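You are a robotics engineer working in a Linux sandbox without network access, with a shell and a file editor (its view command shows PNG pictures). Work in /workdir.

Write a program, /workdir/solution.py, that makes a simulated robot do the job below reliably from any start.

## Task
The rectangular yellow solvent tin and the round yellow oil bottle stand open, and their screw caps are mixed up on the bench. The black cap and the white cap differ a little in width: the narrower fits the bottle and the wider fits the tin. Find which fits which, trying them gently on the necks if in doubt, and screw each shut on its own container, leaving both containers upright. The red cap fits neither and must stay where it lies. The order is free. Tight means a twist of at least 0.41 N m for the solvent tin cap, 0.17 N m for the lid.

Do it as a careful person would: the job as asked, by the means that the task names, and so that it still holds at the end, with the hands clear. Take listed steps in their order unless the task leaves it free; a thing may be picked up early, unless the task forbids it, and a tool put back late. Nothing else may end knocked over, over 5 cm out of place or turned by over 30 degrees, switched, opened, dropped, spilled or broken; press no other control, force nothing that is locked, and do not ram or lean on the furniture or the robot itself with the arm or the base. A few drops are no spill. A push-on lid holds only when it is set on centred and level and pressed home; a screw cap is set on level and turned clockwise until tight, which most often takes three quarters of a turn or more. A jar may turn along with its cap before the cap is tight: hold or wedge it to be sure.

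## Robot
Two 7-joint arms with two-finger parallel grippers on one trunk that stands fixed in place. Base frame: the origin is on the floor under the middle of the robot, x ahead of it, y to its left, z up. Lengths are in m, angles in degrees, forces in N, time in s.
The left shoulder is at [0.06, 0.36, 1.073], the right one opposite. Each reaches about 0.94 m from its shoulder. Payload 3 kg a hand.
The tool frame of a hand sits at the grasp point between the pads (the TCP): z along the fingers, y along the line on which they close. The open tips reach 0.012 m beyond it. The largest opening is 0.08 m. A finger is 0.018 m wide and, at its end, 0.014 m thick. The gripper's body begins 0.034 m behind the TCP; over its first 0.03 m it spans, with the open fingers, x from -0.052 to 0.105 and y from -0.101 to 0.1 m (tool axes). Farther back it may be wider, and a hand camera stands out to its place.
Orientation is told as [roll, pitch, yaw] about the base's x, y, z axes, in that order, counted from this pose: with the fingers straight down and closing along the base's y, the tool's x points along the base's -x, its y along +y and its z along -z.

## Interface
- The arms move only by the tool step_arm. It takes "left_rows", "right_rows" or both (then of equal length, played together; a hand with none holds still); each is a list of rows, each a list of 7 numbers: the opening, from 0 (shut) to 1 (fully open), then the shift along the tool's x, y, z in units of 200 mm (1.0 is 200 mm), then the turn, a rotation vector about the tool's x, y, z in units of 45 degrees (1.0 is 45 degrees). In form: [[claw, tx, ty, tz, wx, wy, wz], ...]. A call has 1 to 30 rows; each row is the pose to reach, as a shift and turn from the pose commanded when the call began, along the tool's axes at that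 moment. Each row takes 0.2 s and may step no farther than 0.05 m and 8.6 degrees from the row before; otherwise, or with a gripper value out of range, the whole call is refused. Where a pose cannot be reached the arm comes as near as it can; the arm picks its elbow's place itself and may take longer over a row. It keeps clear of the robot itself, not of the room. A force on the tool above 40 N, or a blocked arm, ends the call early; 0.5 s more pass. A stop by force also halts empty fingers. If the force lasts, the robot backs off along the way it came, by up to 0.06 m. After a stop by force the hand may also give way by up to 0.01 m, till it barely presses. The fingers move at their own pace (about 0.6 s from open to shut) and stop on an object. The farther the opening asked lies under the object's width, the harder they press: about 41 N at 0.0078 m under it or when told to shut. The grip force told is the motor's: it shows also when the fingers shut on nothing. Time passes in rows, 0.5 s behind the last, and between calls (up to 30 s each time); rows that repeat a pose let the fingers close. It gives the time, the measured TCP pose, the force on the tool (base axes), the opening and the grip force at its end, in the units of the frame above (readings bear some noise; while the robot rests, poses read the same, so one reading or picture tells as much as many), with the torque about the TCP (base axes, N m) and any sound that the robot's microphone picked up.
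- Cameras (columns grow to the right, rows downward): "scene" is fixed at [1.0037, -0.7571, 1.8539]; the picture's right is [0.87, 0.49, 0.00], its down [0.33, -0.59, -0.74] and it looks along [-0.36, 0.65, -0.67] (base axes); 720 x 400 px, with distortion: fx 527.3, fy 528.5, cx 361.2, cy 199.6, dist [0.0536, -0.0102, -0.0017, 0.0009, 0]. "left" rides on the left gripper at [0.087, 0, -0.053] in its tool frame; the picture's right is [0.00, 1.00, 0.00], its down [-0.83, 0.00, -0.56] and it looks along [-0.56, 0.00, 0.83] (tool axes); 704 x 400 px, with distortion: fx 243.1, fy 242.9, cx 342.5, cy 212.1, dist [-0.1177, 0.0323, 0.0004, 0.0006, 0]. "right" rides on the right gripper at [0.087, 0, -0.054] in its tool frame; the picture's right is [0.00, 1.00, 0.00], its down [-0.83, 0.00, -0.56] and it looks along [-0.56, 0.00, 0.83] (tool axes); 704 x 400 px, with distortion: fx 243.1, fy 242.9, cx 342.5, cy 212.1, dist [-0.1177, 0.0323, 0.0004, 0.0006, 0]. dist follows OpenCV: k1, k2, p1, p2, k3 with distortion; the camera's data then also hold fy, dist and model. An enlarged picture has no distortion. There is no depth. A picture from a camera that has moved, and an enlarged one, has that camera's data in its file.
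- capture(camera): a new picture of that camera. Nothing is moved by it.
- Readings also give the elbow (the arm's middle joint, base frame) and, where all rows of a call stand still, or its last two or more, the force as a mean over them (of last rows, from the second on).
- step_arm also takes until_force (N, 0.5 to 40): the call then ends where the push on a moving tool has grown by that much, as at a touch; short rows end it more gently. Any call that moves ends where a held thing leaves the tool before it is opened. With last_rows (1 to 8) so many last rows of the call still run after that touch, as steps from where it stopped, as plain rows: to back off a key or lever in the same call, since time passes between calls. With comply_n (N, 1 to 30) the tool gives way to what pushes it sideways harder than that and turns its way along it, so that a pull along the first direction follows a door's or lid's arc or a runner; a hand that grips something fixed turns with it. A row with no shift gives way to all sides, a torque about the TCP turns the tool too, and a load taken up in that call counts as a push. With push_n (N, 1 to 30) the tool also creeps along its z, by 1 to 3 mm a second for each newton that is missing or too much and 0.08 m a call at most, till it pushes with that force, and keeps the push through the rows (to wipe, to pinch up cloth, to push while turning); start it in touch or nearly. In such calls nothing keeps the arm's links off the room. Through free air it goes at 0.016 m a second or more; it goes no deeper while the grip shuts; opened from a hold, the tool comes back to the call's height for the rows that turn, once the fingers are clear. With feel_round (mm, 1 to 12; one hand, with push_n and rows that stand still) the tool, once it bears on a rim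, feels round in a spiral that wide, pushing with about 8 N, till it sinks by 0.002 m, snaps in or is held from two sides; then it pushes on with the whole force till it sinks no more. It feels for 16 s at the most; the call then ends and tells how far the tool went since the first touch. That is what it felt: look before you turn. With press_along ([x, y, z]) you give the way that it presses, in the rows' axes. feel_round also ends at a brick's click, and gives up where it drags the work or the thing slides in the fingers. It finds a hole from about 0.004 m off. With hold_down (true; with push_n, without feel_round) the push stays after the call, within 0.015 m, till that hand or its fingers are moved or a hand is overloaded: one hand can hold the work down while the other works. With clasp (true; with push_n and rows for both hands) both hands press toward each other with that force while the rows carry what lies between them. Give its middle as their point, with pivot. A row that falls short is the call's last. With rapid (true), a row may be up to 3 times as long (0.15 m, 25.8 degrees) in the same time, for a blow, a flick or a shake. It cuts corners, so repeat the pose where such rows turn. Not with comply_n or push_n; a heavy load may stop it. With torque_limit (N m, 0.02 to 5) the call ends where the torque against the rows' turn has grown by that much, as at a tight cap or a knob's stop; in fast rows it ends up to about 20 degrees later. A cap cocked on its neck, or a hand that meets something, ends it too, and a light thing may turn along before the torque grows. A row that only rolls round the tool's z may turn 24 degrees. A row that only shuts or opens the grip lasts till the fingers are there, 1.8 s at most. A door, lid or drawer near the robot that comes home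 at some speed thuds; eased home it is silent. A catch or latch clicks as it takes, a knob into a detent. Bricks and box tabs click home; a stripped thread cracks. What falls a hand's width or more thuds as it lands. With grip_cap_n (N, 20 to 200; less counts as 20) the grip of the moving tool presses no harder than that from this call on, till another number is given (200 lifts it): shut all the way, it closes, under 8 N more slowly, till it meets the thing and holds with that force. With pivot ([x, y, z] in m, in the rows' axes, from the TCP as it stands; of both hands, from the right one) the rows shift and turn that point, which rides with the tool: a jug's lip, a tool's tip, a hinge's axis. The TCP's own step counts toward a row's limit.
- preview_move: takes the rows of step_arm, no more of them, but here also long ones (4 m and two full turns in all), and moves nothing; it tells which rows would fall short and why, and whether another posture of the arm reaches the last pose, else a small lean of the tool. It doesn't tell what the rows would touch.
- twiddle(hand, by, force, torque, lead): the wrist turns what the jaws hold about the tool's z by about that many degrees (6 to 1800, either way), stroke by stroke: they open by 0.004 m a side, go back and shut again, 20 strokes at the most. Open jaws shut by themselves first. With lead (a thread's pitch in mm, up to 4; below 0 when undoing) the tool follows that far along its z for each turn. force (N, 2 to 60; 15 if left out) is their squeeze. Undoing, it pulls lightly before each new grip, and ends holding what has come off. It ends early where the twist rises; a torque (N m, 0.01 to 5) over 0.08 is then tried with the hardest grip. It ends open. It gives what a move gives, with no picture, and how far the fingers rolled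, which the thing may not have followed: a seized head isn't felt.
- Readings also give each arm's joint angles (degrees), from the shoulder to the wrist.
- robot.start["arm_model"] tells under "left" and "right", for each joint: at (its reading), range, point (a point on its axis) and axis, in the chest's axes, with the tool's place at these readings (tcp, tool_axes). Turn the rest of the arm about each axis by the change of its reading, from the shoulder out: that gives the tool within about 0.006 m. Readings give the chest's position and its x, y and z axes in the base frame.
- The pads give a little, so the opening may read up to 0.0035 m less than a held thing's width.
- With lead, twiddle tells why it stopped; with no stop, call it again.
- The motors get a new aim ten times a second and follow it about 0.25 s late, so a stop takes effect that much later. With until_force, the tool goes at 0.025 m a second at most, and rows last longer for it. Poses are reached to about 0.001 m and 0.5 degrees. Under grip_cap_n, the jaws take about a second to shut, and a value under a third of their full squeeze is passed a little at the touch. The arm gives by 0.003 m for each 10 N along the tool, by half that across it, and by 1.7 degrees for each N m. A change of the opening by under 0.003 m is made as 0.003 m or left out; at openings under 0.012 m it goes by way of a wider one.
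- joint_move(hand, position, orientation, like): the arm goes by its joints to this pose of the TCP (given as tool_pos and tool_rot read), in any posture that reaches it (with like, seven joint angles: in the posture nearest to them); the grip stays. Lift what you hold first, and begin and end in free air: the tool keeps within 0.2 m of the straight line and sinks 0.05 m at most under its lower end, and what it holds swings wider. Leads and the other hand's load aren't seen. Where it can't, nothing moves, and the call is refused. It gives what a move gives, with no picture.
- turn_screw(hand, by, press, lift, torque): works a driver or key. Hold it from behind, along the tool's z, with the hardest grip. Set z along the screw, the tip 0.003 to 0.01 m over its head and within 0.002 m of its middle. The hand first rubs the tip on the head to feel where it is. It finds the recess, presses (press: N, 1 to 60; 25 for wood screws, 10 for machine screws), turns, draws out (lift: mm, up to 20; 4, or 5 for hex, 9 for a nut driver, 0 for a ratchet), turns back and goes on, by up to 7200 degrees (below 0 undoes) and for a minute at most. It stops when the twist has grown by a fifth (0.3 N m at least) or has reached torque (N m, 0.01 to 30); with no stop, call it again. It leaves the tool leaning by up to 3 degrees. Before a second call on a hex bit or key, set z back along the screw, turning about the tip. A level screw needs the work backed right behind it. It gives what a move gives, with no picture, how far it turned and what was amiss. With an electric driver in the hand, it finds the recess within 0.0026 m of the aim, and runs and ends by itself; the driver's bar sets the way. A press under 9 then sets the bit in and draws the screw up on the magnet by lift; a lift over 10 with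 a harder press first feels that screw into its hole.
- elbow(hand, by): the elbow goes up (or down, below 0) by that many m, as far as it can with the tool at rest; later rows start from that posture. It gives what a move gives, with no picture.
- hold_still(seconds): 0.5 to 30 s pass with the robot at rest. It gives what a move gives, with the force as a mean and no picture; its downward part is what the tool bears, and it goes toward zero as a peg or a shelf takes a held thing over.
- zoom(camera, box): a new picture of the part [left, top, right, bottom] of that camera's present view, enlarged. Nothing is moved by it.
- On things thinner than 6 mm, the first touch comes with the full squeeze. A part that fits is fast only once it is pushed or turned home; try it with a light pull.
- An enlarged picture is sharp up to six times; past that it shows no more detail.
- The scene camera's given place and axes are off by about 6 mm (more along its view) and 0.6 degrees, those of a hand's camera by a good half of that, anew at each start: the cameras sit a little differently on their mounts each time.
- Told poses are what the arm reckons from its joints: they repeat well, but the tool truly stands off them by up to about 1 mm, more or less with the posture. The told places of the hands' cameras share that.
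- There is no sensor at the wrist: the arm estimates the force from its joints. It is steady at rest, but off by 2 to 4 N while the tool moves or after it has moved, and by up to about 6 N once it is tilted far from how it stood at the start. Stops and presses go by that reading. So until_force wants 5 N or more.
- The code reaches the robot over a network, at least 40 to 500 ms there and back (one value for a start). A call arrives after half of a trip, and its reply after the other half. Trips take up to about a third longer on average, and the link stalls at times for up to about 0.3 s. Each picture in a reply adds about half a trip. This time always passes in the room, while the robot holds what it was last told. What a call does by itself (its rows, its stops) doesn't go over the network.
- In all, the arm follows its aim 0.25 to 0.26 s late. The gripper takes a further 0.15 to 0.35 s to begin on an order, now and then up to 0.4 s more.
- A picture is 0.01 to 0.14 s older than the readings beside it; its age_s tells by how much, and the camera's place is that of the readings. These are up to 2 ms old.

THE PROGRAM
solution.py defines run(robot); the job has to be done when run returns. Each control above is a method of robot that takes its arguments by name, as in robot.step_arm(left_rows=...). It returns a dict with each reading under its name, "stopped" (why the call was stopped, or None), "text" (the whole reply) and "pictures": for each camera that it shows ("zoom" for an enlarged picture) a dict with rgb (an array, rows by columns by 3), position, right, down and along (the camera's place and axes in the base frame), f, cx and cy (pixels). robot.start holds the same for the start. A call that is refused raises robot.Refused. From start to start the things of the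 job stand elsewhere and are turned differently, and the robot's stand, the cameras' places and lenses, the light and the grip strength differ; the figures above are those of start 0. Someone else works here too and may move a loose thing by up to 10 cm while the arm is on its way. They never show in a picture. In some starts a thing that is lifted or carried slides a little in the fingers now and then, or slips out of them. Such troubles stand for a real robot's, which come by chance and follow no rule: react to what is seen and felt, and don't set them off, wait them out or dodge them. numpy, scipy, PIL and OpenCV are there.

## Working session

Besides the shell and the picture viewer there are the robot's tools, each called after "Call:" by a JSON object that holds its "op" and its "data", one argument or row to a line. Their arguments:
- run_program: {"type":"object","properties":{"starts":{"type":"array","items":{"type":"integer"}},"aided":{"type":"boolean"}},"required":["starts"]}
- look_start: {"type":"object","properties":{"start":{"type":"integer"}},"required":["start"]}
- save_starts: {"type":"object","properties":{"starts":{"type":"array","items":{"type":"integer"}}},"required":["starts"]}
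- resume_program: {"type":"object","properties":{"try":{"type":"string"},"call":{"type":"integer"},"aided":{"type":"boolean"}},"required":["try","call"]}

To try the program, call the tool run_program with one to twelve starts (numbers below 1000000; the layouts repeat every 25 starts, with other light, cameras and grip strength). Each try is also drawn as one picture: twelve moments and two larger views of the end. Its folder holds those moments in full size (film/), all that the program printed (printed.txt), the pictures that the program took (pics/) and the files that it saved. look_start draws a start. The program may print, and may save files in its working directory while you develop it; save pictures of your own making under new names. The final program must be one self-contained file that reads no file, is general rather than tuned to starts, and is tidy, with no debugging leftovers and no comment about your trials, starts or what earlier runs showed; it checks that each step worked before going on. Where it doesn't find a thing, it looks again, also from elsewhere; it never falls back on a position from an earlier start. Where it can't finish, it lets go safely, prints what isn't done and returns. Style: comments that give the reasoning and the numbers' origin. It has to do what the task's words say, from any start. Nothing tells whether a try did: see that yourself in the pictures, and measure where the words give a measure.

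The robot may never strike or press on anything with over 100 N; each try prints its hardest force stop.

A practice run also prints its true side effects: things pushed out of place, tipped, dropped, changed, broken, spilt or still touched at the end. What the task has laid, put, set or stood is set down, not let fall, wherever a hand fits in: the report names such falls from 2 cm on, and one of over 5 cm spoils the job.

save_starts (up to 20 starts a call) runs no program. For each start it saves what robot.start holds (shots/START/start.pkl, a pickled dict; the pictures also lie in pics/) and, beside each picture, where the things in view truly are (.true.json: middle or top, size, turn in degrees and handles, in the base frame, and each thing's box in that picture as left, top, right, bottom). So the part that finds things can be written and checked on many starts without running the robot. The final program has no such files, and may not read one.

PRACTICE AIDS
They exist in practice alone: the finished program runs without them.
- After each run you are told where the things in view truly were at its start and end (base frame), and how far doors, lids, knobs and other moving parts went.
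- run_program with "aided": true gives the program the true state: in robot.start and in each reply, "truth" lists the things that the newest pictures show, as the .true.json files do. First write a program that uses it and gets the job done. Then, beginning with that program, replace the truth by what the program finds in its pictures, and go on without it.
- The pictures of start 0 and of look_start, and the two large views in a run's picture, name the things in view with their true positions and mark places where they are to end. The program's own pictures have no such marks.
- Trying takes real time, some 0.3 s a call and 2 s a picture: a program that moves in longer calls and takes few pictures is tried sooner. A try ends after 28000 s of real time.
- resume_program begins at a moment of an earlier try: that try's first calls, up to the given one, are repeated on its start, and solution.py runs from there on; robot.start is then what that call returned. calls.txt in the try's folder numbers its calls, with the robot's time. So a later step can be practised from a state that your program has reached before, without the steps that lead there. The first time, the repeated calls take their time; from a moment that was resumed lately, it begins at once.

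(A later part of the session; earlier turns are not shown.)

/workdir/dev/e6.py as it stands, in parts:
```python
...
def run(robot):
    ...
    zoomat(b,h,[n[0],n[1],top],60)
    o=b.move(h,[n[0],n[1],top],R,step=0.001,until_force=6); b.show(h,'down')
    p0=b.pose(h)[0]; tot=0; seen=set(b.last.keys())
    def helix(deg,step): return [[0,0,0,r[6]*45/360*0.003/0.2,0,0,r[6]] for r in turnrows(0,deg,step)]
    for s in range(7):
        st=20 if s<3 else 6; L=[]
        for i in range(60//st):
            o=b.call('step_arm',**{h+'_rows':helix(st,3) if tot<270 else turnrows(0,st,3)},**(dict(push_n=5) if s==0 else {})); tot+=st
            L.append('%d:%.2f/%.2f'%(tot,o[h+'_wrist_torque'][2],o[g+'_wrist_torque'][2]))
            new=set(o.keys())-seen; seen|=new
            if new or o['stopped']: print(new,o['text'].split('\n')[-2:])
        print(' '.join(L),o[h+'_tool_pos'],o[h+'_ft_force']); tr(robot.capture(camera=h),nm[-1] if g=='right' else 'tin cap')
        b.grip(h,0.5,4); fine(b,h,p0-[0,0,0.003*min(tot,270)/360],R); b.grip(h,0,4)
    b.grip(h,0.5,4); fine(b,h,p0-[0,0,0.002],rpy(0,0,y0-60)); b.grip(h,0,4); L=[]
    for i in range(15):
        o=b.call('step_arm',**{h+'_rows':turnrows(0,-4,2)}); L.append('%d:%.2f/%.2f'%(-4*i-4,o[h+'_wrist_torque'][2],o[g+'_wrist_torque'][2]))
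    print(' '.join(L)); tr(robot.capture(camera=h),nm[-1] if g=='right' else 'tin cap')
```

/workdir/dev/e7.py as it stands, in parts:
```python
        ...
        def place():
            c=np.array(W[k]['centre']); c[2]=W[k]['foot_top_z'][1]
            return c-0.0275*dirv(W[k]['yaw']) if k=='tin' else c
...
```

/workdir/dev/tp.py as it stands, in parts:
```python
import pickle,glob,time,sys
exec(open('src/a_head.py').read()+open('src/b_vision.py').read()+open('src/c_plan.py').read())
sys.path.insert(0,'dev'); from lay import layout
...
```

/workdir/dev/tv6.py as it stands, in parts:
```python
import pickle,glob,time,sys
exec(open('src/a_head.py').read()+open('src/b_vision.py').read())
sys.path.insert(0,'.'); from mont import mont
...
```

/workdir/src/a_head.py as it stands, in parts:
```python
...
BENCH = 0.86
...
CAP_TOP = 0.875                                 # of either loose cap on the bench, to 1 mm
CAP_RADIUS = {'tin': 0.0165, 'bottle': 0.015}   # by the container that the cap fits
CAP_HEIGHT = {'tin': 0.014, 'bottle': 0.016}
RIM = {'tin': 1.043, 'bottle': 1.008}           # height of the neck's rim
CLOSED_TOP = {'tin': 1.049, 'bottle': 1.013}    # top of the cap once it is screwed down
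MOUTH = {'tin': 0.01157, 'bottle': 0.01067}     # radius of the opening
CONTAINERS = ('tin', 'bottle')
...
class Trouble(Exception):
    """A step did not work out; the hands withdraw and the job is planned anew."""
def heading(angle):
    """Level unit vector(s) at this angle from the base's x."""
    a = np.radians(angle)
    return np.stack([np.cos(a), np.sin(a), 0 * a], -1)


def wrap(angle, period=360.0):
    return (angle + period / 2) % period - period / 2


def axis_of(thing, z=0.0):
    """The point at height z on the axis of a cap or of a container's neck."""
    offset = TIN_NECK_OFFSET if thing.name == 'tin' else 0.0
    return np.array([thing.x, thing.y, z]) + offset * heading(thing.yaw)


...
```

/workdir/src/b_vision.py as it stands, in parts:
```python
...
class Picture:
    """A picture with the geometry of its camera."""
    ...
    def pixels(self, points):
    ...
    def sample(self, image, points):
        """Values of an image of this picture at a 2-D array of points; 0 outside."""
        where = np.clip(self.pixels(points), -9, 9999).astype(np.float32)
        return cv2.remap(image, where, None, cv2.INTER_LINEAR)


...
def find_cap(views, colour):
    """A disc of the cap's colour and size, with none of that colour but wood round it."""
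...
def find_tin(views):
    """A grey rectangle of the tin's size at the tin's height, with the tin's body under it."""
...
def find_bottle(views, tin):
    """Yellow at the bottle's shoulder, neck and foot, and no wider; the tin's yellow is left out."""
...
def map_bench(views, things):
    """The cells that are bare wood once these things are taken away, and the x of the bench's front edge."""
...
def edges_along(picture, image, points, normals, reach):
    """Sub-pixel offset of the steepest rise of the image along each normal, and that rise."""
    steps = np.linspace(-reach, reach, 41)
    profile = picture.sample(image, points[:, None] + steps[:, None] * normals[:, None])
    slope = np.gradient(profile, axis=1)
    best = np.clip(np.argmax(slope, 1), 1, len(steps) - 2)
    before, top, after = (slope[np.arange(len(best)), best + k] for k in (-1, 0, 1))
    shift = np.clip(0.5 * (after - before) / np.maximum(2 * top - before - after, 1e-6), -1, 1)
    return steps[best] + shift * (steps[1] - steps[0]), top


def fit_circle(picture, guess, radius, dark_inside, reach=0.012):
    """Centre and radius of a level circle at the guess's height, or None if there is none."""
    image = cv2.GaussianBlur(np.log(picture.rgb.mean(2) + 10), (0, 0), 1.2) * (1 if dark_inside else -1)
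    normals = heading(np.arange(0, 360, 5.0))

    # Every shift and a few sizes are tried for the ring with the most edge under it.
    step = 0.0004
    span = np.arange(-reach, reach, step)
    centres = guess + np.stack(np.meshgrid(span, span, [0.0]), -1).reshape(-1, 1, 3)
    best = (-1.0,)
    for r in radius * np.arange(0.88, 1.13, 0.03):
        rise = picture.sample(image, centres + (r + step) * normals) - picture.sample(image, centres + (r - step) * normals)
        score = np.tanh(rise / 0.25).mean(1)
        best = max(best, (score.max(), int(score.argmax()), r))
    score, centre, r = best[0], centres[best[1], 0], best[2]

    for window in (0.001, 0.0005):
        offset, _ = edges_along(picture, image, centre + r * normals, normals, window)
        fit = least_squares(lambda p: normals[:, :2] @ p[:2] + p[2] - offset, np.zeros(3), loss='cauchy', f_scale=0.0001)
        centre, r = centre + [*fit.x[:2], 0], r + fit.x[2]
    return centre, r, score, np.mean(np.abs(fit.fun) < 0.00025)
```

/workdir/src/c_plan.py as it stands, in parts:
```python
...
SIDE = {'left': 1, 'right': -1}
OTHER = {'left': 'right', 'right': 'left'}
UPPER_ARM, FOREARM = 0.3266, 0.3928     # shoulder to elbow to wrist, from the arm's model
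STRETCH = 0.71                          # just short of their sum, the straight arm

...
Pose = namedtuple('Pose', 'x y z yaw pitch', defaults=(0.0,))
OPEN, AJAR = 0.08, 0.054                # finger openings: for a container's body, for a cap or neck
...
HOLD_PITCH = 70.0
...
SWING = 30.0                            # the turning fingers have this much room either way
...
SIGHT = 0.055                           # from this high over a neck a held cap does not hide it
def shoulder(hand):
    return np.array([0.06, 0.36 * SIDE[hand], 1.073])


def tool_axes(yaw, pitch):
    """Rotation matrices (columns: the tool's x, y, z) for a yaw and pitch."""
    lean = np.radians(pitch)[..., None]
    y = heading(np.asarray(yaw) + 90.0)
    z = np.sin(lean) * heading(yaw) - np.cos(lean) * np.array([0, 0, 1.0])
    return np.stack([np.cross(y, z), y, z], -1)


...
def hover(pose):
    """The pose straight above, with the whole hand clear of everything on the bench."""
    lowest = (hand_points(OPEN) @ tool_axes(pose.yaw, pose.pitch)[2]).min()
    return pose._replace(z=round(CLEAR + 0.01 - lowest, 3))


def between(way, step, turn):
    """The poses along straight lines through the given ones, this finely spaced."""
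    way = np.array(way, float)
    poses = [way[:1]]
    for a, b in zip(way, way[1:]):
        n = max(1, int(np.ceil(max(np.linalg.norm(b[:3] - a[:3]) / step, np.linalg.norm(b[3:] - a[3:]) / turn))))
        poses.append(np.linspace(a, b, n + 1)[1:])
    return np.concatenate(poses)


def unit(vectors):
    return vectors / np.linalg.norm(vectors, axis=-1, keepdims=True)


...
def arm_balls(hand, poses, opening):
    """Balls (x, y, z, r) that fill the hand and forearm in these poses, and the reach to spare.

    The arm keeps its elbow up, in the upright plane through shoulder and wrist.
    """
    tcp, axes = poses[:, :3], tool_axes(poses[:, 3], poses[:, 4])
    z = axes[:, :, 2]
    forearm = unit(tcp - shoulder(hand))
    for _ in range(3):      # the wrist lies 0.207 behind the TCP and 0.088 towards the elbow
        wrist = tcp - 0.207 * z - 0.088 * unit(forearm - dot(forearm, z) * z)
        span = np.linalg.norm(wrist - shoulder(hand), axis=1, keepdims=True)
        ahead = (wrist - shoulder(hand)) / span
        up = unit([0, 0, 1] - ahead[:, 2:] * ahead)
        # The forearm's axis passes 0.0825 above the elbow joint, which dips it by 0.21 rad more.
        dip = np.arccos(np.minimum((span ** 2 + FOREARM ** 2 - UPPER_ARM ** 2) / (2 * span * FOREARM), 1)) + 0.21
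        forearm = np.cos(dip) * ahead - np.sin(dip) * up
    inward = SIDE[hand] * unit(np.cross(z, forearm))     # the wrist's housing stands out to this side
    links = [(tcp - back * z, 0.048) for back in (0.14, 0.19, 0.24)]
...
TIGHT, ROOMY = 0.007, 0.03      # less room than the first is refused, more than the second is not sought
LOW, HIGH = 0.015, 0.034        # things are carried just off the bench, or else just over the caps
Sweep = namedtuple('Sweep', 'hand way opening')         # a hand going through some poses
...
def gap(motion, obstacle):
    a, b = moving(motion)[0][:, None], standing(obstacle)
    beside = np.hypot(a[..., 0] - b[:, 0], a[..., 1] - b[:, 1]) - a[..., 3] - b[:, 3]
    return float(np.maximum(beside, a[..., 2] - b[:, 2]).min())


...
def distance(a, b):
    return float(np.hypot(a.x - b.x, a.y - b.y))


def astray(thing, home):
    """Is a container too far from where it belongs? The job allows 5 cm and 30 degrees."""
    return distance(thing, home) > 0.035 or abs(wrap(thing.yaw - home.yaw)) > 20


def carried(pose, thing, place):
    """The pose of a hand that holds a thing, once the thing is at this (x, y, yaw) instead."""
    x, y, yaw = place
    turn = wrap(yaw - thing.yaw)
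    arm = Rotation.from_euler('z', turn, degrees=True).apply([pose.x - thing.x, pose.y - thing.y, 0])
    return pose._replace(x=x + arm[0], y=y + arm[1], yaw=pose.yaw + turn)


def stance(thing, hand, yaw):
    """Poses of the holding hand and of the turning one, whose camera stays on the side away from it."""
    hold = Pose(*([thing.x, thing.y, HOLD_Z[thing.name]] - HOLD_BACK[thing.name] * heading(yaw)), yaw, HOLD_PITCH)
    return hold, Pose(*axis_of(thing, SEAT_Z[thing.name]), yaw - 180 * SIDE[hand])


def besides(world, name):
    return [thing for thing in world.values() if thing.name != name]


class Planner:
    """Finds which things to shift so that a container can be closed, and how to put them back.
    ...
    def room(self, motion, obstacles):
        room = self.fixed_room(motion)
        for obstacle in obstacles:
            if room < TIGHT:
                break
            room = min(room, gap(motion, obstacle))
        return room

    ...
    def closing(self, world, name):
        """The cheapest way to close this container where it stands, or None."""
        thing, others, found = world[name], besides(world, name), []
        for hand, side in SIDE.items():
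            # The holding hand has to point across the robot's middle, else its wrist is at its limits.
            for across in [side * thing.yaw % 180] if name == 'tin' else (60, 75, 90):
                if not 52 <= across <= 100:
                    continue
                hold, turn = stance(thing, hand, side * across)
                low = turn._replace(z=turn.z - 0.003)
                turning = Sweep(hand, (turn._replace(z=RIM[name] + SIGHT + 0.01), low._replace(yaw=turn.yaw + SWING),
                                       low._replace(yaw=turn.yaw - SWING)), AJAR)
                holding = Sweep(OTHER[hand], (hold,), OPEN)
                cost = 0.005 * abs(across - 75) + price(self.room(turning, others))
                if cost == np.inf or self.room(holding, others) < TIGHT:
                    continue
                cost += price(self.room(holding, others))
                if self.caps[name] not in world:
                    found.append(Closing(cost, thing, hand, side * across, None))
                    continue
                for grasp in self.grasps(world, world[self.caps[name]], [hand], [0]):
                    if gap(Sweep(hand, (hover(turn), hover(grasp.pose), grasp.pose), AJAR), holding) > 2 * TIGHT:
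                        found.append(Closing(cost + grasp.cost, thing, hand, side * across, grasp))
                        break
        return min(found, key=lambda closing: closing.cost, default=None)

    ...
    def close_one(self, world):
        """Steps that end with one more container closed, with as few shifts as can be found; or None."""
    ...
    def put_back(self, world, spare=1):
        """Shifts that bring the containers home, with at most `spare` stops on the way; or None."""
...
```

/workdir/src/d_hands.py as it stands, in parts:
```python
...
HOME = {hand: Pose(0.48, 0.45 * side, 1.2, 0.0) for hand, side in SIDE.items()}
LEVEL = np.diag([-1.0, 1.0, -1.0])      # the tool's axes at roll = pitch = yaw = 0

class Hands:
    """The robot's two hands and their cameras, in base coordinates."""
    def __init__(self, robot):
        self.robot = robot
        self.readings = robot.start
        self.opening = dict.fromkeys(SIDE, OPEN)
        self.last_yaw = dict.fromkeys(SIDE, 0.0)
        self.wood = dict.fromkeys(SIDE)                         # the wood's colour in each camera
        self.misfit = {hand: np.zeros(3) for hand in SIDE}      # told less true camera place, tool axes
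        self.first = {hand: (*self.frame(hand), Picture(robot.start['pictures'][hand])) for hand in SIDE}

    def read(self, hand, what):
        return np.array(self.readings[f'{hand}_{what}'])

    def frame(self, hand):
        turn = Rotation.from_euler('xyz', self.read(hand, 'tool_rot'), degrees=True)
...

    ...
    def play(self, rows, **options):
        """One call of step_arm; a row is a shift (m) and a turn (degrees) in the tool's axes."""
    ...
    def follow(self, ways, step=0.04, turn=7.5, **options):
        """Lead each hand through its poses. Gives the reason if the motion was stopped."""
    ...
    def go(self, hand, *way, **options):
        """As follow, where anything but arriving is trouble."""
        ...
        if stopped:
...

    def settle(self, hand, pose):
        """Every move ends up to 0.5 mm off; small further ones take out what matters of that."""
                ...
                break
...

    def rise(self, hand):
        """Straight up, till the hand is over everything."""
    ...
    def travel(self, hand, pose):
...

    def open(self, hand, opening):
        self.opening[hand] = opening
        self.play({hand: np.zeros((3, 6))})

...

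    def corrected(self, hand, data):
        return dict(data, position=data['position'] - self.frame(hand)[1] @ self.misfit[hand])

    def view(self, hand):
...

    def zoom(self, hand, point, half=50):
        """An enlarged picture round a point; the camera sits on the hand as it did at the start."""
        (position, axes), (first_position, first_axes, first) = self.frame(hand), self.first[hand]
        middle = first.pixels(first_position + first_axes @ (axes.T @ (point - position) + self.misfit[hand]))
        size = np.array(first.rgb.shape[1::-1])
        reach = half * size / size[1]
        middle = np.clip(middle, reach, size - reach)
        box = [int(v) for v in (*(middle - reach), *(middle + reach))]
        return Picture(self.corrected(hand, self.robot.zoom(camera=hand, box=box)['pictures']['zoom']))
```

View /workdir/v/a.png

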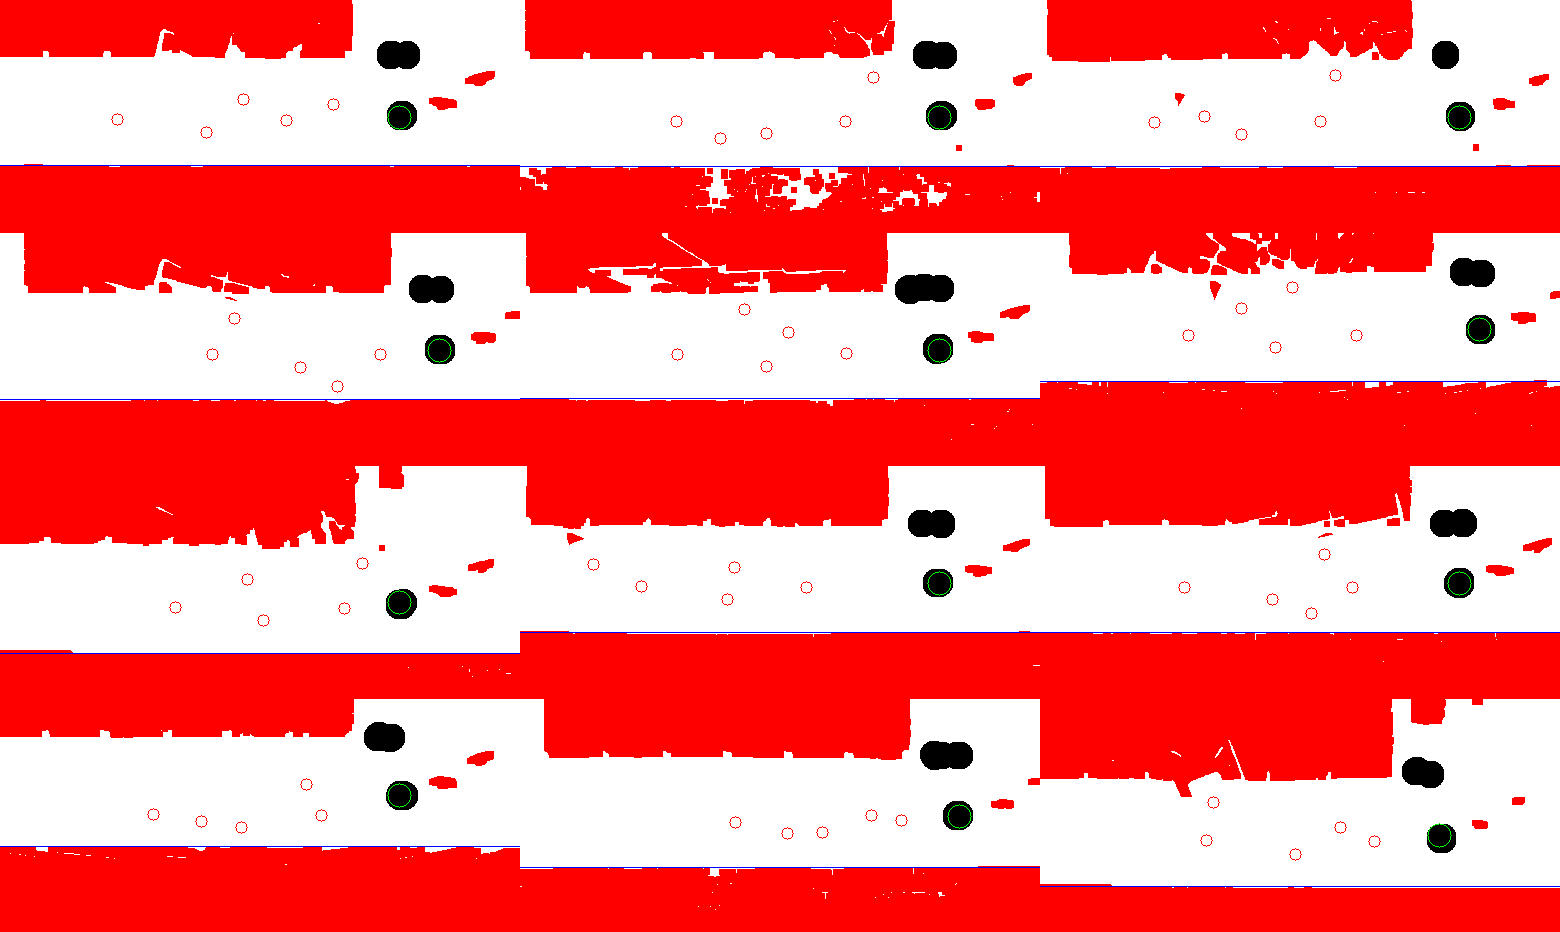

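```bash
cd /workdir; python3 - <<'EOF'
p='src/b_vision.py'; s=open(p).read()
a=s.index('def fit_circle')
s=s[:a]+'''def fit_circle(picture, guess, radius, dark_inside, reach=0.014):
    """Centre and radius of a level circle at the guess's height, or None if there is none."""
    image = cv2.GaussianBlur(np.log(picture.rgb.mean(2) + 10), (0, 0), 1.2) * (1 if dark_inside else -1)
    normals = heading(np.arange(0, 360, 5.0))

    # Every shift and a few sizes are tried for the ring with the most edge under it.
    step = 0.0004
    span = np.arange(-reach, reach, step)
    centres = guess + np.stack(np.meshgrid(span, span, [0.0]), -1).reshape(-1, 1, 3)
    best = (-1.0,)
    for r in radius * np.arange(0.88, 1.13, 0.03):
        outside, inside = (picture.sample(image, centres + (r + d) * normals) for d in (step, -step))
        score = np.tanh((outside - inside) / 0.25).mean(1)
        best = max(best, (score.max(), int(score.argmax()), r))
    score, centre, r = best[0], centres[best[1], 0], best[2]

    for window in (0.001, 0.0005):
        offset = edges_along(picture, image, centre + r * normals, normals, window)
        fit = least_squares(lambda p: normals[:, :2] @ p[:2] + p[2] - offset, np.zeros(3),
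                            loss='cauchy', f_scale=0.0001)
        centre, r = centre + [*fit.x[:2], 0], r + fit.x[2]
    fit_circle.last = (score, np.mean(np.abs(fit.fun) < 0.00025))
    return (centre, r) if score > 0.4 and np.mean(np.abs(fit.fun) < 0.00025) > 0.55 else None


def fit_held_cap(picture, tcp, axes, radius, height):
    """(x, z) of a held cap's underside in the tool frame, and how well the outline fits there."""
    image = cv2.GaussianBlur(np.log(picture.rgb + 10), (0, 0), 1.2)
    near = heading(np.arange(-45, 46, 5.0))
    outline = np.r_[radius * near, (0.0003 - radius) * near - [0, 0, height]]
    places = np.stack(np.meshgrid([0.0], [0.0], np.arange(0.008, 0.026, 0.0002)), -1).reshape(-1, 1, 3)
    above, below = (picture.sample(image, tcp + (places + outline + [0, 0, d]) @ axes.T) for d in (-0.0003, 0.0003))
    score = np.tanh(np.abs(above - below).mean(2) / 0.2).mean(1)
    return places[score.argmax(), 0], score.max()

'''
s=s.replace('''    """Sub-pixel offset of the steepest rise of the image along each normal, and that rise."""''','''    """Sub-pixel offset of the steepest rise of the image along each normal."""''')
s=s.replace("return steps[best] + shift * (steps[1] - steps[0]), top","return steps[best] + shift * (steps[1] - steps[0])")
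open(p,'w').write(s)

p='src/c_plan.py'; s=open(p).read()
s=s.replace('''def between(way, step, turn):''','''def backed(pose, by):
    """The pose shifted towards the side of its camera."""
    x, y, _ = np.array(pose[:3]) - by * heading(pose.yaw)
    return pose._replace(x=x, y=y)


def lookout(pose):
    """From here the camera sees what lies at the pose: the hand is swung back about its wrist."""
    pitch = np.clip(pose.pitch - 12, -45, 8)
    above = hover(pose._replace(pitch=pitch))
    swing = WRIST_BACK * (np.sin(np.radians(pose.pitch)) - np.sin(np.radians(pitch)))
    return backed(above, swing)._replace(z=above.z + 0.02)


def standoff(turn):
    """From here the turning hand watches the neck while the holding hand comes down."""
    return backed(turn, 0.15)._replace(z=1.15)


def between(way, step, turn):''')
s=s.replace("STRETCH = 0.71 ","WRIST_BACK, WRIST_OUT = 0.207, 0.088    # the wrist lies behind the TCP and towards the elbow\nSTRETCH = 0.71 ")
s=s.replace("""    for _ in range(3):      # the wrist lies 0.207 behind the TCP and 0.088 towards the elbow
        wrist = tcp - 0.207 * z - 0.088 * unit""","""    for _ in range(3):
        wrist = tcp - WRIST_BACK * z - WRIST_OUT * unit""")
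s=s.replace("""                    if gap(Sweep(hand, (hover(turn), hover(grasp.pose), grasp.pose), AJAR), holding) > 2 * TIGHT:""","""                    fetch = standoff(turn), lookout(grasp.pose), hover(turn), hover(grasp.pose), grasp.pose
                    if gap(Sweep(hand, fetch, AJAR), holding) > 2 * TIGHT:""")
open(p,'w').write(s)

p='src/d_hands.py'; s=open(p).read()
s=s.replace('''LEVEL = np.diag''','''# Plain rows between the upright and the holding posture pass a singular shoulder, so that
# change is made by the joints, clear of the bench. These joint angles keep the elbow up.
READY = {hand: Pose(0.5, 0.27 * side, 1.25, -75.0 * side, HOLD_PITCH) for hand, side in SIDE.items()}
UPRIGHT_JOINTS = [0, -10, 0, 110, 0, 80, 0]
HOLDING_JOINTS = [17, 35, 4, 98, 98, 48, -135]
LEVEL = np.diag''')
s=s.replace('''        self.last_yaw = dict''','''        self.before_grip = dict(self.opening)
        self.last_yaw = dict''',1)
a=s.index('    def open(self'); b=s.index('    def corrected')
s=s[:a]+'''    def lower(self, hand, pose):
        """Down among the things, slowly, stopping at anything unforeseen."""
        self.go(hand, pose, step=0.01, until_force=14)

    def touch(self, hand, pose):
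        """Down till the hand's load meets something, or to the pose. Gives the height reached.

        The force reading wanders by a few N, so a stop counts only when a second one confirms it.
        """
        height = np.inf
        while self.follow({hand: [pose]}, step=0.002, until_force=6) and self.holds(hand):
            before, height = height, self.pose(hand).z
            if height > before - 0.001:
                break
        return self.pose(hand).z

    def grip(self, hand, least, most, force=200):
        """Shut the fingers on something of about this width, and give the width."""
        self.before_grip[hand], self.opening[hand] = self.opening[hand], 0.0
        self.play({hand: np.zeros((4, 6))}, grip_cap_n=force)
        width = float(self.read(hand, 'opening'))
        if not least <= width <= most:
            raise Trouble(f'the {hand} hand shut to {width * 1000:.0f} mm, not on what it was meant to take')
        return width

    def holds(self, hand):
        return self.opening[hand] == 0 and self.read(hand, 'opening') > 0.015

    def release(self, hand):
        if self.opening[hand] == 0:
            self.opening[hand] = self.before_grip[hand]
            self.play({hand: np.zeros((4, 6))})

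    def change_posture(self, hand, pose, joints):
        turn = Rotation.from_matrix(tool_axes(pose.yaw, pose.pitch) @ LEVEL).as_euler('xyz', degrees=True)
        self.readings = self.robot.joint_move(hand=hand, position=list(pose[:3]), orientation=turn.tolist(), like=joints)
        self.last_yaw[hand] = pose.yaw

    def go_home(self):
        """Let go and withdraw. The turning hand leaves first, as it stands over the holding one."""
        for hand in sorted(SIDE, key=lambda hand: self.pose(hand).pitch):
            self.release(hand)
            self.rise(hand)
            self.opening[hand] = OPEN
            if self.pose(hand).pitch > HOLD_PITCH - 10:
                self.follow({hand: [READY[hand]]})
                self.change_posture(hand, HOME[hand], UPRIGHT_JOINTS)
            elif distance(self.pose(hand), HOME[hand]) > 0.01:
                self.follow({hand: [HOME[hand]]})

'''+s[b:]
open(p,'w').write(s)
EOF
cat > src/e_job.py <<'EOF'
# --------------------------------------------------------------------- the job
# (left, right) poses for pictures of the bench's whole front strip. The later
# rounds look from other sides, and are used only while something is missing.
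SURVEY = [[(Pose(x, left, 1.27, yaw), Pose(x, right, 1.27, -yaw)) for left, right in ((0.42, -0.12), (0.12, -0.42))]
          for x, yaw in ((0.64, 0), (0.68, 50), (0.68, -50), (0.5, 0))]
ENOUGH = {'tin': 0.5, 'bottle': 0.55, 'white': 0.68, 'black': 0.68, 'red': 0.6}     # match scores

TIGHT_TWIST = {'tin': 0.41, 'bottle': 0.17}
# The twist reading is about 0.05 too high and scatters by 0.1, and a cap undoes at
# three quarters of the twist that it got. These readings leave room for all of that.
TWIST_AIM = {'tin': 0.64, 'bottle': 0.36}
TURNING_GRIP = {'tin': 200, 'bottle': 22}       # the fingers slip at about twice the twist asked for
# A cap drops onto its neck from up to 0.8 mm off, so tries 1.2 mm apart leave no gaps.
SEAT_TRIES = [np.zeros(3), *(0.0012 * heading(np.array([0, 180, 60, 240, 120, 300]))),
              *(0.0023 * heading(np.arange(0, 360, 30)))]


class Job:
    def __init__(self, robot):
        self.hands = Hands(robot)
        self.world = {}         # the things that stand on the bench
        self.exact = set()      # those seen from close by, which is better than a survey
        self.homes = {}
        self.colours = {}       # the cap for each container
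        self.capped = set()     # containers whose cap is on the neck
        self.tight = set()
        self.doubts = []        # odd matches that a survey has been made for
        self.planner = None

    # ----- finding
    def find(self, views, name, tin):
        if name == 'bottle':
            return find_bottle(views, tin)
        if name != 'tin':
            return find_cap(views, name)
        found, score = find_tin(views)
        if 'tin' in self.capped:    # the open mouth no longer tells the ends apart
            found = found._replace(yaw=wrap(tin.yaw + wrap(found.yaw - tin.yaw, 180)))
        return found, score

    def survey(self):
        """Find everything anew, and map the bench for the planner."""
        gone = [self.colours[name] for name in self.capped]
        wanted = [name for name in ENOUGH if name not in gone]
        views = []
        for stops in SURVEY:
            for left, right in stops:
                self.hands.follow({'left': [left], 'right': [right]})
                views += [self.hands.view(hand) for hand in SIDE]
            found = {}
            for name in wanted:
                thing, score = self.find(views, name, self.world.get('tin') if name == 'tin' else found.get('tin'))
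                if score > ENOUGH[name]:
                    found[name] = thing
            if len(found) == len(wanted):
                break
        self.hands.follow({hand: [HOME[hand]] for hand in SIDE})
        missing = [name for name in wanted if name not in found and name != 'red']
        if missing:
            raise Trouble('cannot find: ' + ', '.join(missing))

        for name, thing in found.items():
            if name in self.exact and same_place(thing, self.world[name], 0.008):
                found[name] = self.world[name]
            else:
                self.exact.discard(name)
                self.note(thing)
        self.world = found
        still_open = {name: colour for name, colour in self.colours.items() if name not in self.tight}
        self.planner = Planner(*map_bench(views, found.values()), still_open, self.homes)

    def note(self, thing):
        """Take a thing's new place. Unless the robot has shifted a container, it belongs where it is found."""
        before = self.world.get(thing.name)
        if thing.name in CONTAINERS and self.homes.get(thing.name, before) == before:
            self.homes[thing.name] = thing
        self.world[thing.name] = thing

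    def circle(self, name):
        """Height, radius and darkness of the round edge by which a thing is located exactly."""
        if name in self.capped:
            return CLOSED_TOP[name], CAP_RADIUS[name], self.colours[name] == 'black'
        if name in CONTAINERS:
            return RIM[name], MOUTH[name], True
        heights = [CAP_HEIGHT[container] for container, colour in self.colours.items() if colour == name]
        return BENCH + heights[0] if heights else CAP_TOP, np.mean([*CAP_RADIUS.values()]), name == 'black'

    def sight(self, hand, name):
        """Locate a thing's axis in an enlarged picture. Gives (camera, centre, radius), or None."""
        thing = self.world[name]
        z, radius, dark = self.circle(name)
        picture = self.hands.zoom(hand, axis_of(thing, z), radius + 0.016)
        fit = fit_circle(picture, axis_of(thing, z), radius, dark)
        if fit is None:
            return None
        self.centre_on(name, fit[0])
        return (picture.origin, *fit)

    def must_sight(self, hand, name):
        seen = self.sight(hand, name) or self.sight(hand, name)
        if not seen:
            raise Trouble(f'the {name} is not where it was')
        return seen

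    def centre_on(self, name, axis):
        thing = self.world[name]
        dx, dy = axis[:2] - axis_of(thing)[:2]
        self.note(thing._replace(x=thing.x + dx, y=thing.y + dy))
        self.exact.add(name)

    def look(self, hand, name, pose):
        """Check from above a pose that a thing, and what stands round it, is where it should be."""
        self.hands.rise(hand)
        self.hands.follow({hand: [lookout(pose)]})
        views, tin = [self.hands.view(hand)], self.world['tin']
        for thing in besides(self.world, name):
            found, score = self.find(views, thing.name, tin)
            if score > ENOUGH[thing.name] + 0.1 and distance(found, thing) > 0.025 \
                    and all(distance(found, doubt) > 0.025 for doubt in self.doubts):
                self.doubts.append(found)
                raise Trouble(f'the {thing.name} seems to have been moved')
        if name == 'tin':
            found, score = self.find(views, name, tin)
            if score < ENOUGH[name] - 0.1 or not same_place(found, tin, 0.02):
                raise Trouble('the tin is not where it was')
            self.note(found)
        if name != 'tin' or name not in self.capped:    # a pale cap does not stand out from the tin's top
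            self.must_sight(hand, name)

    def calibrate(self, hand, name, poses):
        """Find how the camera really sits, from an open mouth seen at several yaws.

        The mouth's known size gives the camera's height. The mouth stays put, so
        whatever part of its apparent place turns with the hand is the camera's offset.
        """
        seen = []
        for pose in poses:
            self.hands.follow({hand: [pose]})
            seen.append((self.hands.frame(hand)[1], *self.must_sight(hand, name)))
        axes, cameras, centres, radii = map(np.array, zip(*seen))
        heights = cameras[:, 2] - RIM[name]
        too_high = np.mean(heights * (1 - MOUTH[name] / radii))
        points = (cameras + (centres - cameras) * (1 - too_high / heights)[:, None])[:, :2].ravel()
        terms = np.concatenate([np.c_[np.eye(2), turn[:2, :2]] for turn in axes])
        fit = np.linalg.lstsq(terms, points, rcond=None)[0]
        self.residual = np.abs(terms @ fit - points).max()
        if np.abs(terms @ fit - points).max() > 0.002:
            raise Trouble(f'the {name} moved while it was being measured')
        self.hands.misfit[hand] += [*fit[2:], -too_high]
        self.centre_on(name, fit)

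    def overlook(self, hand, thing):
        """An upright pose over a thing, or as near as the arm reaches, with the camera looking outward."""
        line = axis_of(thing)[:2] - shoulder(hand)[:2]
        x, y = shoulder(hand)[:2] + unit(line) * min(np.linalg.norm(line), 0.75)
        return Pose(x, y, 1.11, np.degrees(np.arctan2(line[1], line[0])))

    def prepare(self):
        """Calibrate both cameras, then measure the two caps: the wider is the tin's."""
        for hand in SIDE:
            name = min(CONTAINERS, key=lambda name: np.linalg.norm(axis_of(self.world[name]) - shoulder(hand)))
            pose = self.overlook(hand, self.world[name])
            self.calibrate(hand, name, [pose._replace(yaw=pose.yaw + turn) for turn in (-45, 0, 45)])
            self.hands.go_home()
        radii = {}
        for colour in ('white', 'black'):
            hand = 'left' if self.world[colour].y > 0 else 'right'
            pose = self.overlook(hand, self.world[colour])
            sides = [lookout(pose._replace(yaw=pose.yaw + turn)) for turn in (0, 70, -70, -140 * SIDE[hand])]
            for side in sides:      # a container may hide the cap from one side
                self.hands.follow({hand: [side]})
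                seen = self.sight(hand, colour)
                if seen:
                    radii[colour] = seen[2]
                    break
            self.hands.go_home()
        if len(radii) < 2 or abs(radii['white'] - radii['black']) < 0.0006:
            raise Trouble('could not tell the caps apart')
        self.colours = dict(zip(('bottle', 'tin'), sorted(radii, key=radii.get)))
        print(', '.join(f'the {colour} cap is {2000 * radii[colour]:.1f} mm wide and goes on the {name}'
                        for name, colour in self.colours.items()))

    # ----- handling
    def take(self, planned, grasp):
        """Grip a thing from above, where it is now. Gives the hand's pose."""
        hands, hand, name = self.hands, grasp.hand, planned.name

        def aim():
            pose = carried(grasp.pose, planned, self.world[name][1:])
            if self.planner.room(Sweep(hand, (hover(pose), pose), grasp.opening), besides(self.world, name)) < 0.002:
                raise Trouble(f'there is no room to take the {name} as planned')
            return pose

        hands.opening[hand] = grasp.opening
        self.look(hand, name, grasp.pose)
        hands.go(hand, hover(aim()))
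        if name not in CONTAINERS and not grasp.pose.pitch:
            # Seen from the same height as the neck will be, what is left of the camera's error cancels.
            hands.lower(hand, aim()._replace(z=CAP_TOP + SIGHT))
            self.must_sight(hand, name)
        pose = aim()
        hands.lower(hand, pose)
        hands.settle(hand, pose)
        if name in CONTAINERS:
            hands.grip(hand, *((0.055, 0.066) if grasp.opening == OPEN else (0.02, 0.036)))
        else:       # the pads give by up to 2 mm; the other cap is 3 mm wider or narrower
            width, = (2 * CAP_RADIUS[container] for container, colour in self.colours.items() if colour == name)
            hands.grip(hand, width - 0.0028, width + 0.001)
        return pose

    def set_down(self, hand, pose):
        """Lower a held thing to the bench by touch, and let go."""
        height = self.hands.touch(hand, pose._replace(z=pose.z - 0.004))
        if self.hands.holds(hand) and height > pose.z + 0.012:
            raise Trouble('something is in the way under the hand')
        self.hands.release(hand)

    def shift(self, step):
        hands, hand, name = self.hands, step.grasp.hand, step.thing.name
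        taken = self.take(step.thing, step.grasp)
        way = [taken._replace(z=step.way[0].z), *step.way[1:]]
        self.homes.update({name: self.homes[name]._replace(x=self.homes[name].x + 1e-9)} if name in CONTAINERS else {})
        self.exact.discard(name)
        try:
            hands.go(hand, way[0], step=0.004)
            hands.go(hand, *way[1:], step=0.012, turn=4)       # slowly enough not to slop
            self.set_down(hand, way[-1]._replace(z=taken.z))
        except Trouble:
            now = hands.pose(hand)
            if hands.holds(hand):
                passed = int(np.argmin([distance(now, pose) + 0.001 * abs(now.yaw - pose.yaw) for pose in way]))
                hands.follow({hand: way[passed::-1]}, step=0.012, turn=4)
                self.set_down(hand, taken)
            self.world[name] = self.world[name]._replace(yaw=self.world[name].yaw + hands.pose(hand).yaw - taken.yaw)
            raise
        self.world[name] = step.goal
        self.look(hand, name, way[-1])
        hands.go_home()

    def close(self, step):
        """Hold a container, fetch its cap and screw it on."""
        hands, hand, holder, name = self.hands, step.hand, OTHER[step.hand], step.thing.name
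        hands.change_posture(holder, READY[holder], HOLDING_JOINTS)
        _, turn = stance(self.world[name], hand, step.yaw)
        self.look(hand, name, turn)
        if name not in self.capped:
            over = Pose(*axis_of(self.world[name], RIM[name] + SIGHT), turn.yaw)
            hands.go(hand, hover(over))
            self.calibrate(hand, name, [over._replace(yaw=turn.yaw + SIDE[hand] * by) for by in (120, 60, 0)])
        step = self.planner.closing(self.world, name)
        if not step or step.hand != hand:
            raise Trouble(f'there is no room to close the {name} as planned')

        hold, turn = stance(step.thing, hand, step.yaw)
        hands.travel(hand, standoff(turn))
        hands.go(holder, hover(hold))
        if name not in self.capped:
            self.must_sight(hand, name)
        if not same_place(self.world[name], step.thing, 0.004):
            raise Trouble(f'the {name} has been moved')
        hands.lower(holder, hold)
        hands.grip(holder, 0.055, 0.066)

        if name not in self.capped:
            cap = self.world[self.colours[name]]
            taken = self.take(cap, step.grasp)
            self.exact.discard(cap.name)
            try:
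                turn = self.seat(hand, name, turn._replace(yaw=turn.yaw + SWING))
            except Trouble:
                if hands.holds(hand):
                    hands.travel(hand, hover(taken))
                    hands.lower(hand, taken._replace(z=taken.z + LOW))
                    self.set_down(hand, taken)
                raise
            self.capped.add(name)
            del self.world[cap.name]
        else:
            hands.opening[hand] = AJAR
            turn = turn._replace(yaw=turn.yaw + SWING)
            hands.go(hand, hover(turn))
            hands.lower(hand, turn)
        self.screw(hand, name, turn)
        self.tight.add(name)
        hands.go_home()

    def seat(self, hand, name, turn):
        """Set the held cap over the neck, down to the start of the thread. Gives the pose for turning it."""
        hands = self.hands
        hands.travel(hand, hover(turn))
        hands.go(hand, turn._replace(z=RIM[name] + SIGHT), step=0.015)
        mouth = self.must_sight(hand, name)[1]
        tcp, axes = hands.frame(hand)
        picture = hands.zoom(hand, tcp + 0.01 * axes[:, 2], 0.02)
        held, score = fit_held_cap(picture, tcp, axes, CAP_RADIUS[name], CAP_HEIGHT[name])
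        self.held = held, score
        if not hands.holds(hand):
            raise Trouble('the cap has slipped out')
        level = tool_axes(turn.yaw, 0.0)
        for offset in SEAT_TRIES:
            above = Pose(*(mouth - level @ (held + offset) + [0, 0, 0.003]), turn.yaw)
            hands.go(hand, above, step=0.008)
            hands.settle(hand, above)
            sunk = above.z - 0.003 - hands.touch(hand, above._replace(z=above.z - 0.016))
            if 0.0028 < sunk < 0.012:       # a cap that is over the neck sinks by 5 to 9 mm
                return turn._replace(x=mouth[0], y=mouth[1])
            hands.go(hand, hands.pose(hand)._replace(z=above.z), step=0.004)
        raise Trouble(f'the cap did not go onto the {name}')

    def screw(self, hand, name, turn):
        """Turn a seated cap clockwise, stroke by stroke, until its twist is well past tight."""
        hands, turned, twists = self.hands, 0.0, []

        def stroke(angle, step, **options):
            angles = np.linspace(0, angle, int(np.ceil(angle / step)) + 1)[1:]
            return hands.play({hand: np.outer(angles, [0, 0, 0, 0, 0, 1])}, **options)

        for _ in range(16):
            if not hands.holds(hand):
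                # Each grip starts from the same pose, which also lets the cap sink along its thread.
                hands.go(hand, turn)
                hands.settle(hand, turn)
                hands.grip(hand, 2 * CAP_RADIUS[name] - 0.0035, 2 * CAP_RADIUS[name] + 0.002, TURNING_GRIP[name])
            left = 2 * SWING
            if not twists:      # a light push at first makes the thread take
                stroke(left, 3, torque_limit=0.5 * TWIST_AIM[name] + 0.1, **({} if turned else {'push_n': 5}))
            while (left := hands.pose(hand).yaw - turn.yaw + 2 * SWING) > 2:
                stroke(2.5, 2.5)
                twists.append(hands.read(hand, 'wrist_torque')[2])
                twist = np.mean(twists[-3:])
                if len(twists) >= 3 and twist >= TWIST_AIM[name]:
                    self.report = turned + 2 * SWING - left, twists
                    return
                if len(twists) >= 3 and twist < 0.15 and 0:
                    break
            if twists and np.mean(twists[-3:]) < 0.2:
                twists = []
            if len(twists) > 24 and np.mean(twists[-12:]) > TIGHT_TWIST[name] + 0.12:
                self.report = turned + 2 * SWING - left, twists
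                return      # the fingers slip, at more than is asked for
            turned += 2 * SWING - left
            hands.before_grip[hand] = 2 * CAP_RADIUS[name] + 0.012
            hands.release(hand)
        raise Trouble(f'the cap on the {name} does not get tight')

    def advance(self):
        """Look, plan and carry out the next part of the job. True once nothing is left to do."""
        self.survey()
        if not self.colours:
            self.prepare()
            return False
        planner = self.planner
        steps = planner.close_one(self.world) if planner.caps else planner.put_back(self.world)
        if steps is None:
            raise Trouble('found no way to go on')
        for step in steps:
            (self.shift if isinstance(step, Shift) else self.close)(step)
        return not steps

    def undone(self):
        faults = [f'the {name} is not screwed shut' for name in CONTAINERS if name not in self.tight]
        return faults + [f'the {name} is not back in its place' for name, home in self.homes.items()
                         if astray(self.world[name], home)]


def same_place(a, b, within):
    return distance(a, b) < within and abs(wrap(a.yaw - b.yaw)) < 500 * within


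def run(robot):
    job, troubles = Job(robot), 0
    for _ in range(20):
        try:
            if job.advance():
                break
        except (Trouble, robot.Refused) as trouble:
            print('Starting over:', trouble)
            job.hands.go_home()
            troubles += 1
            if troubles > 8:
                break
    faults = job.undone()
    print('Not done: ' + '; '.join(faults) if faults else 'Both containers are shut tight and in their places.')
EOF
python3 - <<'EOF'
p='/workdir/src/d_hands.py'; s=open(p).read()
a=s.index('    def zoom(self')
s=s[:a]+'''    def zoom(self, hand, point, radius):
        """An enlarged picture of this much round a point; the camera sits on the hand as it did at the start."""
        (position, axes), (first_position, first_axes, first) = self.frame(hand), self.first[hand]
        point = first_position + first_axes @ (axes.T @ (point - position) + self.misfit[hand])
        size = np.array(first.rgb.shape[1::-1])
        half = np.clip(first.focal[1] * radius / np.linalg.norm(point - first.origin), 34, 100)     # 34: six times
        reach = half * size / size[1]
        middle = np.clip(first.pixels(point), reach, size - reach)
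        box = [int(v) for v in (*(middle - reach), *(middle + reach))]
        return Picture(self.corrected(hand, self.robot.zoom(camera=hand, box=box)['pictures']['zoom']))


'''
open(p,'w').write(s)
EOF
cat > dev/spy.py <<'EOF'


# ======================= DEV SPY
import pickle, time, traceback, functools
np.set_printoptions(precision=1,suppress=True,linewidth=200)
def _key(t):
    if 'size' not in t: return None
    n=t['name']
    return {'yellow solvent tin':'tin','lemon oil bottle':'bottle','solvent tin cap':'white','small glass jar':'jar','spare pickup':'pickup'}.get(n) or (n=='lid' and ('red' if t['size'][0]>0.033 else 'black')) or None
TR={}; LOG=[]; NOW={'t':0,'n':0}; HELD=set()
def P(*a): print('%5.0f #%d'%(NOW['t'],NOW['n']),*a)
class Spy:
    def __init__(s,r): s.r=r; s.Refused=r.Refused; s.start=r.start; s.last=r.start; s.see(r.start,'start',{})
    def see(s,o,name,k):
        NOW['t']=o.get('t',NOW['t'])
        if 'left_tool_pos' in o: s.last=o
        for t in o.get('truth',[]):
            q=_key(t)
            if not q: continue
            if q in TR and q not in HELD and (np.linalg.norm(np.array(TR[q]['centre'])-t['centre'])>0.004 or abs(t['tilt']-TR[q]['tilt'])>3):
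                P('!MOVED',q,TR[q]['centre'],TR[q]['yaw'],'->',t['centre'],t['yaw'],'tilt',t['tilt'],'since',TR[q]['t'],s.last['left_tool_pos'],s.last['right_tool_pos'])
            TR[q]=dict(t,t=NOW['t'])
        st=o.get('stopped')
        if st and 'as much as was asked' not in st and not k.get('torque_limit'): P('!STOP',st[:200])
        for l in o.get('text','').split('\n'):
            if any(w in l.lower() for w in('sound','heard','thud','crack','click','fell short','falls short')) and l[:40] not in (st or ''): P('!TEXT',l[:200])
    def __getattr__(s,name):
        def f(**k):
            o=getattr(s.r,name)(**k); NOW['n']+=1; s.see(o,name,k)
            if name in('zoom','capture'):
                pic=list(o['pictures'].values())[-1]
                LOG.append(dict(n=NOW['n'],kind=name,hand=k['camera'],pic=dict(pic,rgb=None),truth=dict(TR),tag=NOW.get('tag'),pos=s.last[k['camera']+'_tool_pos'],rot=s.last[k['camera']+'_tool_rot'],misfit=NOW['job'].hands.misfit[k['camera']].copy(),world={k:tuple(v) for k,v in NOW['job'].world.items()}))
            return o
        return f
def _err(t):
    if t.name not in TR: return '?'
    w=TR[t.name]; e=(np.array([t.x,t.y])-w['centre'][:2])*1000
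    return '%.1f,%.1f'%tuple(e)+(',%.0f°'%wrap(t.yaw-w['yaw']-180) if t.name=='tin' else '')
def _wrap(cls,name,before=None,after=None):
    f=getattr(cls,name)
    @functools.wraps(f)
    def g(s,*a,**k):
        old=NOW.get('tag'); NOW['tag']=(old or '')+'/'+name+''.join(':'+x for x in a if isinstance(x,str))
        try:
            if before: before(s,*a)
            t0=time.process_time(); r=f(s,*a,**k); NOW['cpu']=time.process_time()-t0
            if after: after(s,r,*a)
            return r
        finally: NOW['tag']=old
    setattr(cls,name,g)
def _step(s):
    if isinstance(s,Shift):
        g=s.grasp
        return '%s%s%s>(%.2f,%.2f%s)%s%s'%(g.hand[0].upper(),s.thing.name[:3],'N' if s.thing.name=='tin' and g.opening==AJAR else '',s.goal.x,s.goal.y,',%+d'%wrap(s.goal.yaw-s.thing.yaw) if s.thing.name=='tin' else '','p%d'%g.pose.pitch if g.pose.pitch else '','H' if s.way[0].z-g.pose.z>0.02 else '')
    return '[%s %s %d c%.1f]'%(s.hand[0],s.thing.name[:3],s.yaw,s.cost)
_wrap(Job,'__init__',lambda s,*a:NOW.update(job=s))
_wrap(Job,'survey',None,lambda s,r:P('survey',' '.join(k[:3]+':'+_err(t) for k,t in s.world.items())))
_wrap(Job,'sight',None,lambda s,r,h,n:P('   sight',h[0],n,r and (_err(s.world[n]),'r%.2f'%(r[2]*1000)),'%.2f %.2f'%fit_circle.last))
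_wrap(Job,'look')
_wrap(Job,'take',None,lambda s,r,t,g:(HELD.add(t.name),P('  took',t.name,s.hands.read(g.hand,'opening'),s.hands.read(g.hand,'finger_force'))))
_wrap(Job,'calibrate',None,lambda s,r,h,n,p:P('  calib',h,n,s.hands.misfit[h]*1000,'res %.2f'%(s.residual*1000),_err(s.world[n])))
_wrap(Job,'shift',lambda s,st:P('SHIFT',_step(st)),lambda s,r,st:HELD.clear())
_wrap(Job,'close',lambda s,st:P('CLOSE',_step(st)),lambda s,r,st:(s.hands.robot.r.capture(camera='scene') and 0))
_wrap(Job,'seat',None,lambda s,r,h,n,t:P('  seated',s.held[0]*1000,'%.2f'%s.held[1],'z %.4f'%s.hands.pose(h).z))
_wrap(Job,'screw',None,lambda s,r,h,n,t:P('  screwed %.0f'%s.report[0],' '.join('%.2f'%x for x in s.report[1])))
_wrap(Hands,'touch',None,lambda s,r,h,p:P('   touch %+.1f'%((r-p.z)*1000),s.read(h,'ft_force')))
_wrap(Hands,'grip',None,lambda s,r,h,a,b,*c:a>0.05 and P('   grip',h,r,s.read(h,'joint angles'),s.read(h,'elbow')*100))
for _n in('close_one','put_back'):
    _wrap(Planner,_n,None,lambda s,r,w,*a:a or P('PLAN %.0fs'%NOW['cpu'],r and ' '.join(map(_step,r))))
_run=run
def run(robot):
    try: _run(Spy(robot))
    except Exception: traceback.print_exc(file=__import__('sys').stdout)
    pickle.dump(LOG,open('log.pkl','wb'))
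EOF
cat > mk.sh <<'EOF'
#!/bin/sh
cd /workdir
cat src/a_head.py src/b_vision.py src/c_plan.py src/d_hands.py src/e_job.py "$@" > solution.py && python3 -c "import ast;ast.parse(open('solution.py').read())"
EOF
chmod +x mk.sh; ./mk.sh dev/spy.py; python3 -m pyflakes solution.py 2>&1 | head; python3 --version
```

```text
python3.13: No module named pyflakes
Python 3.13.15
```

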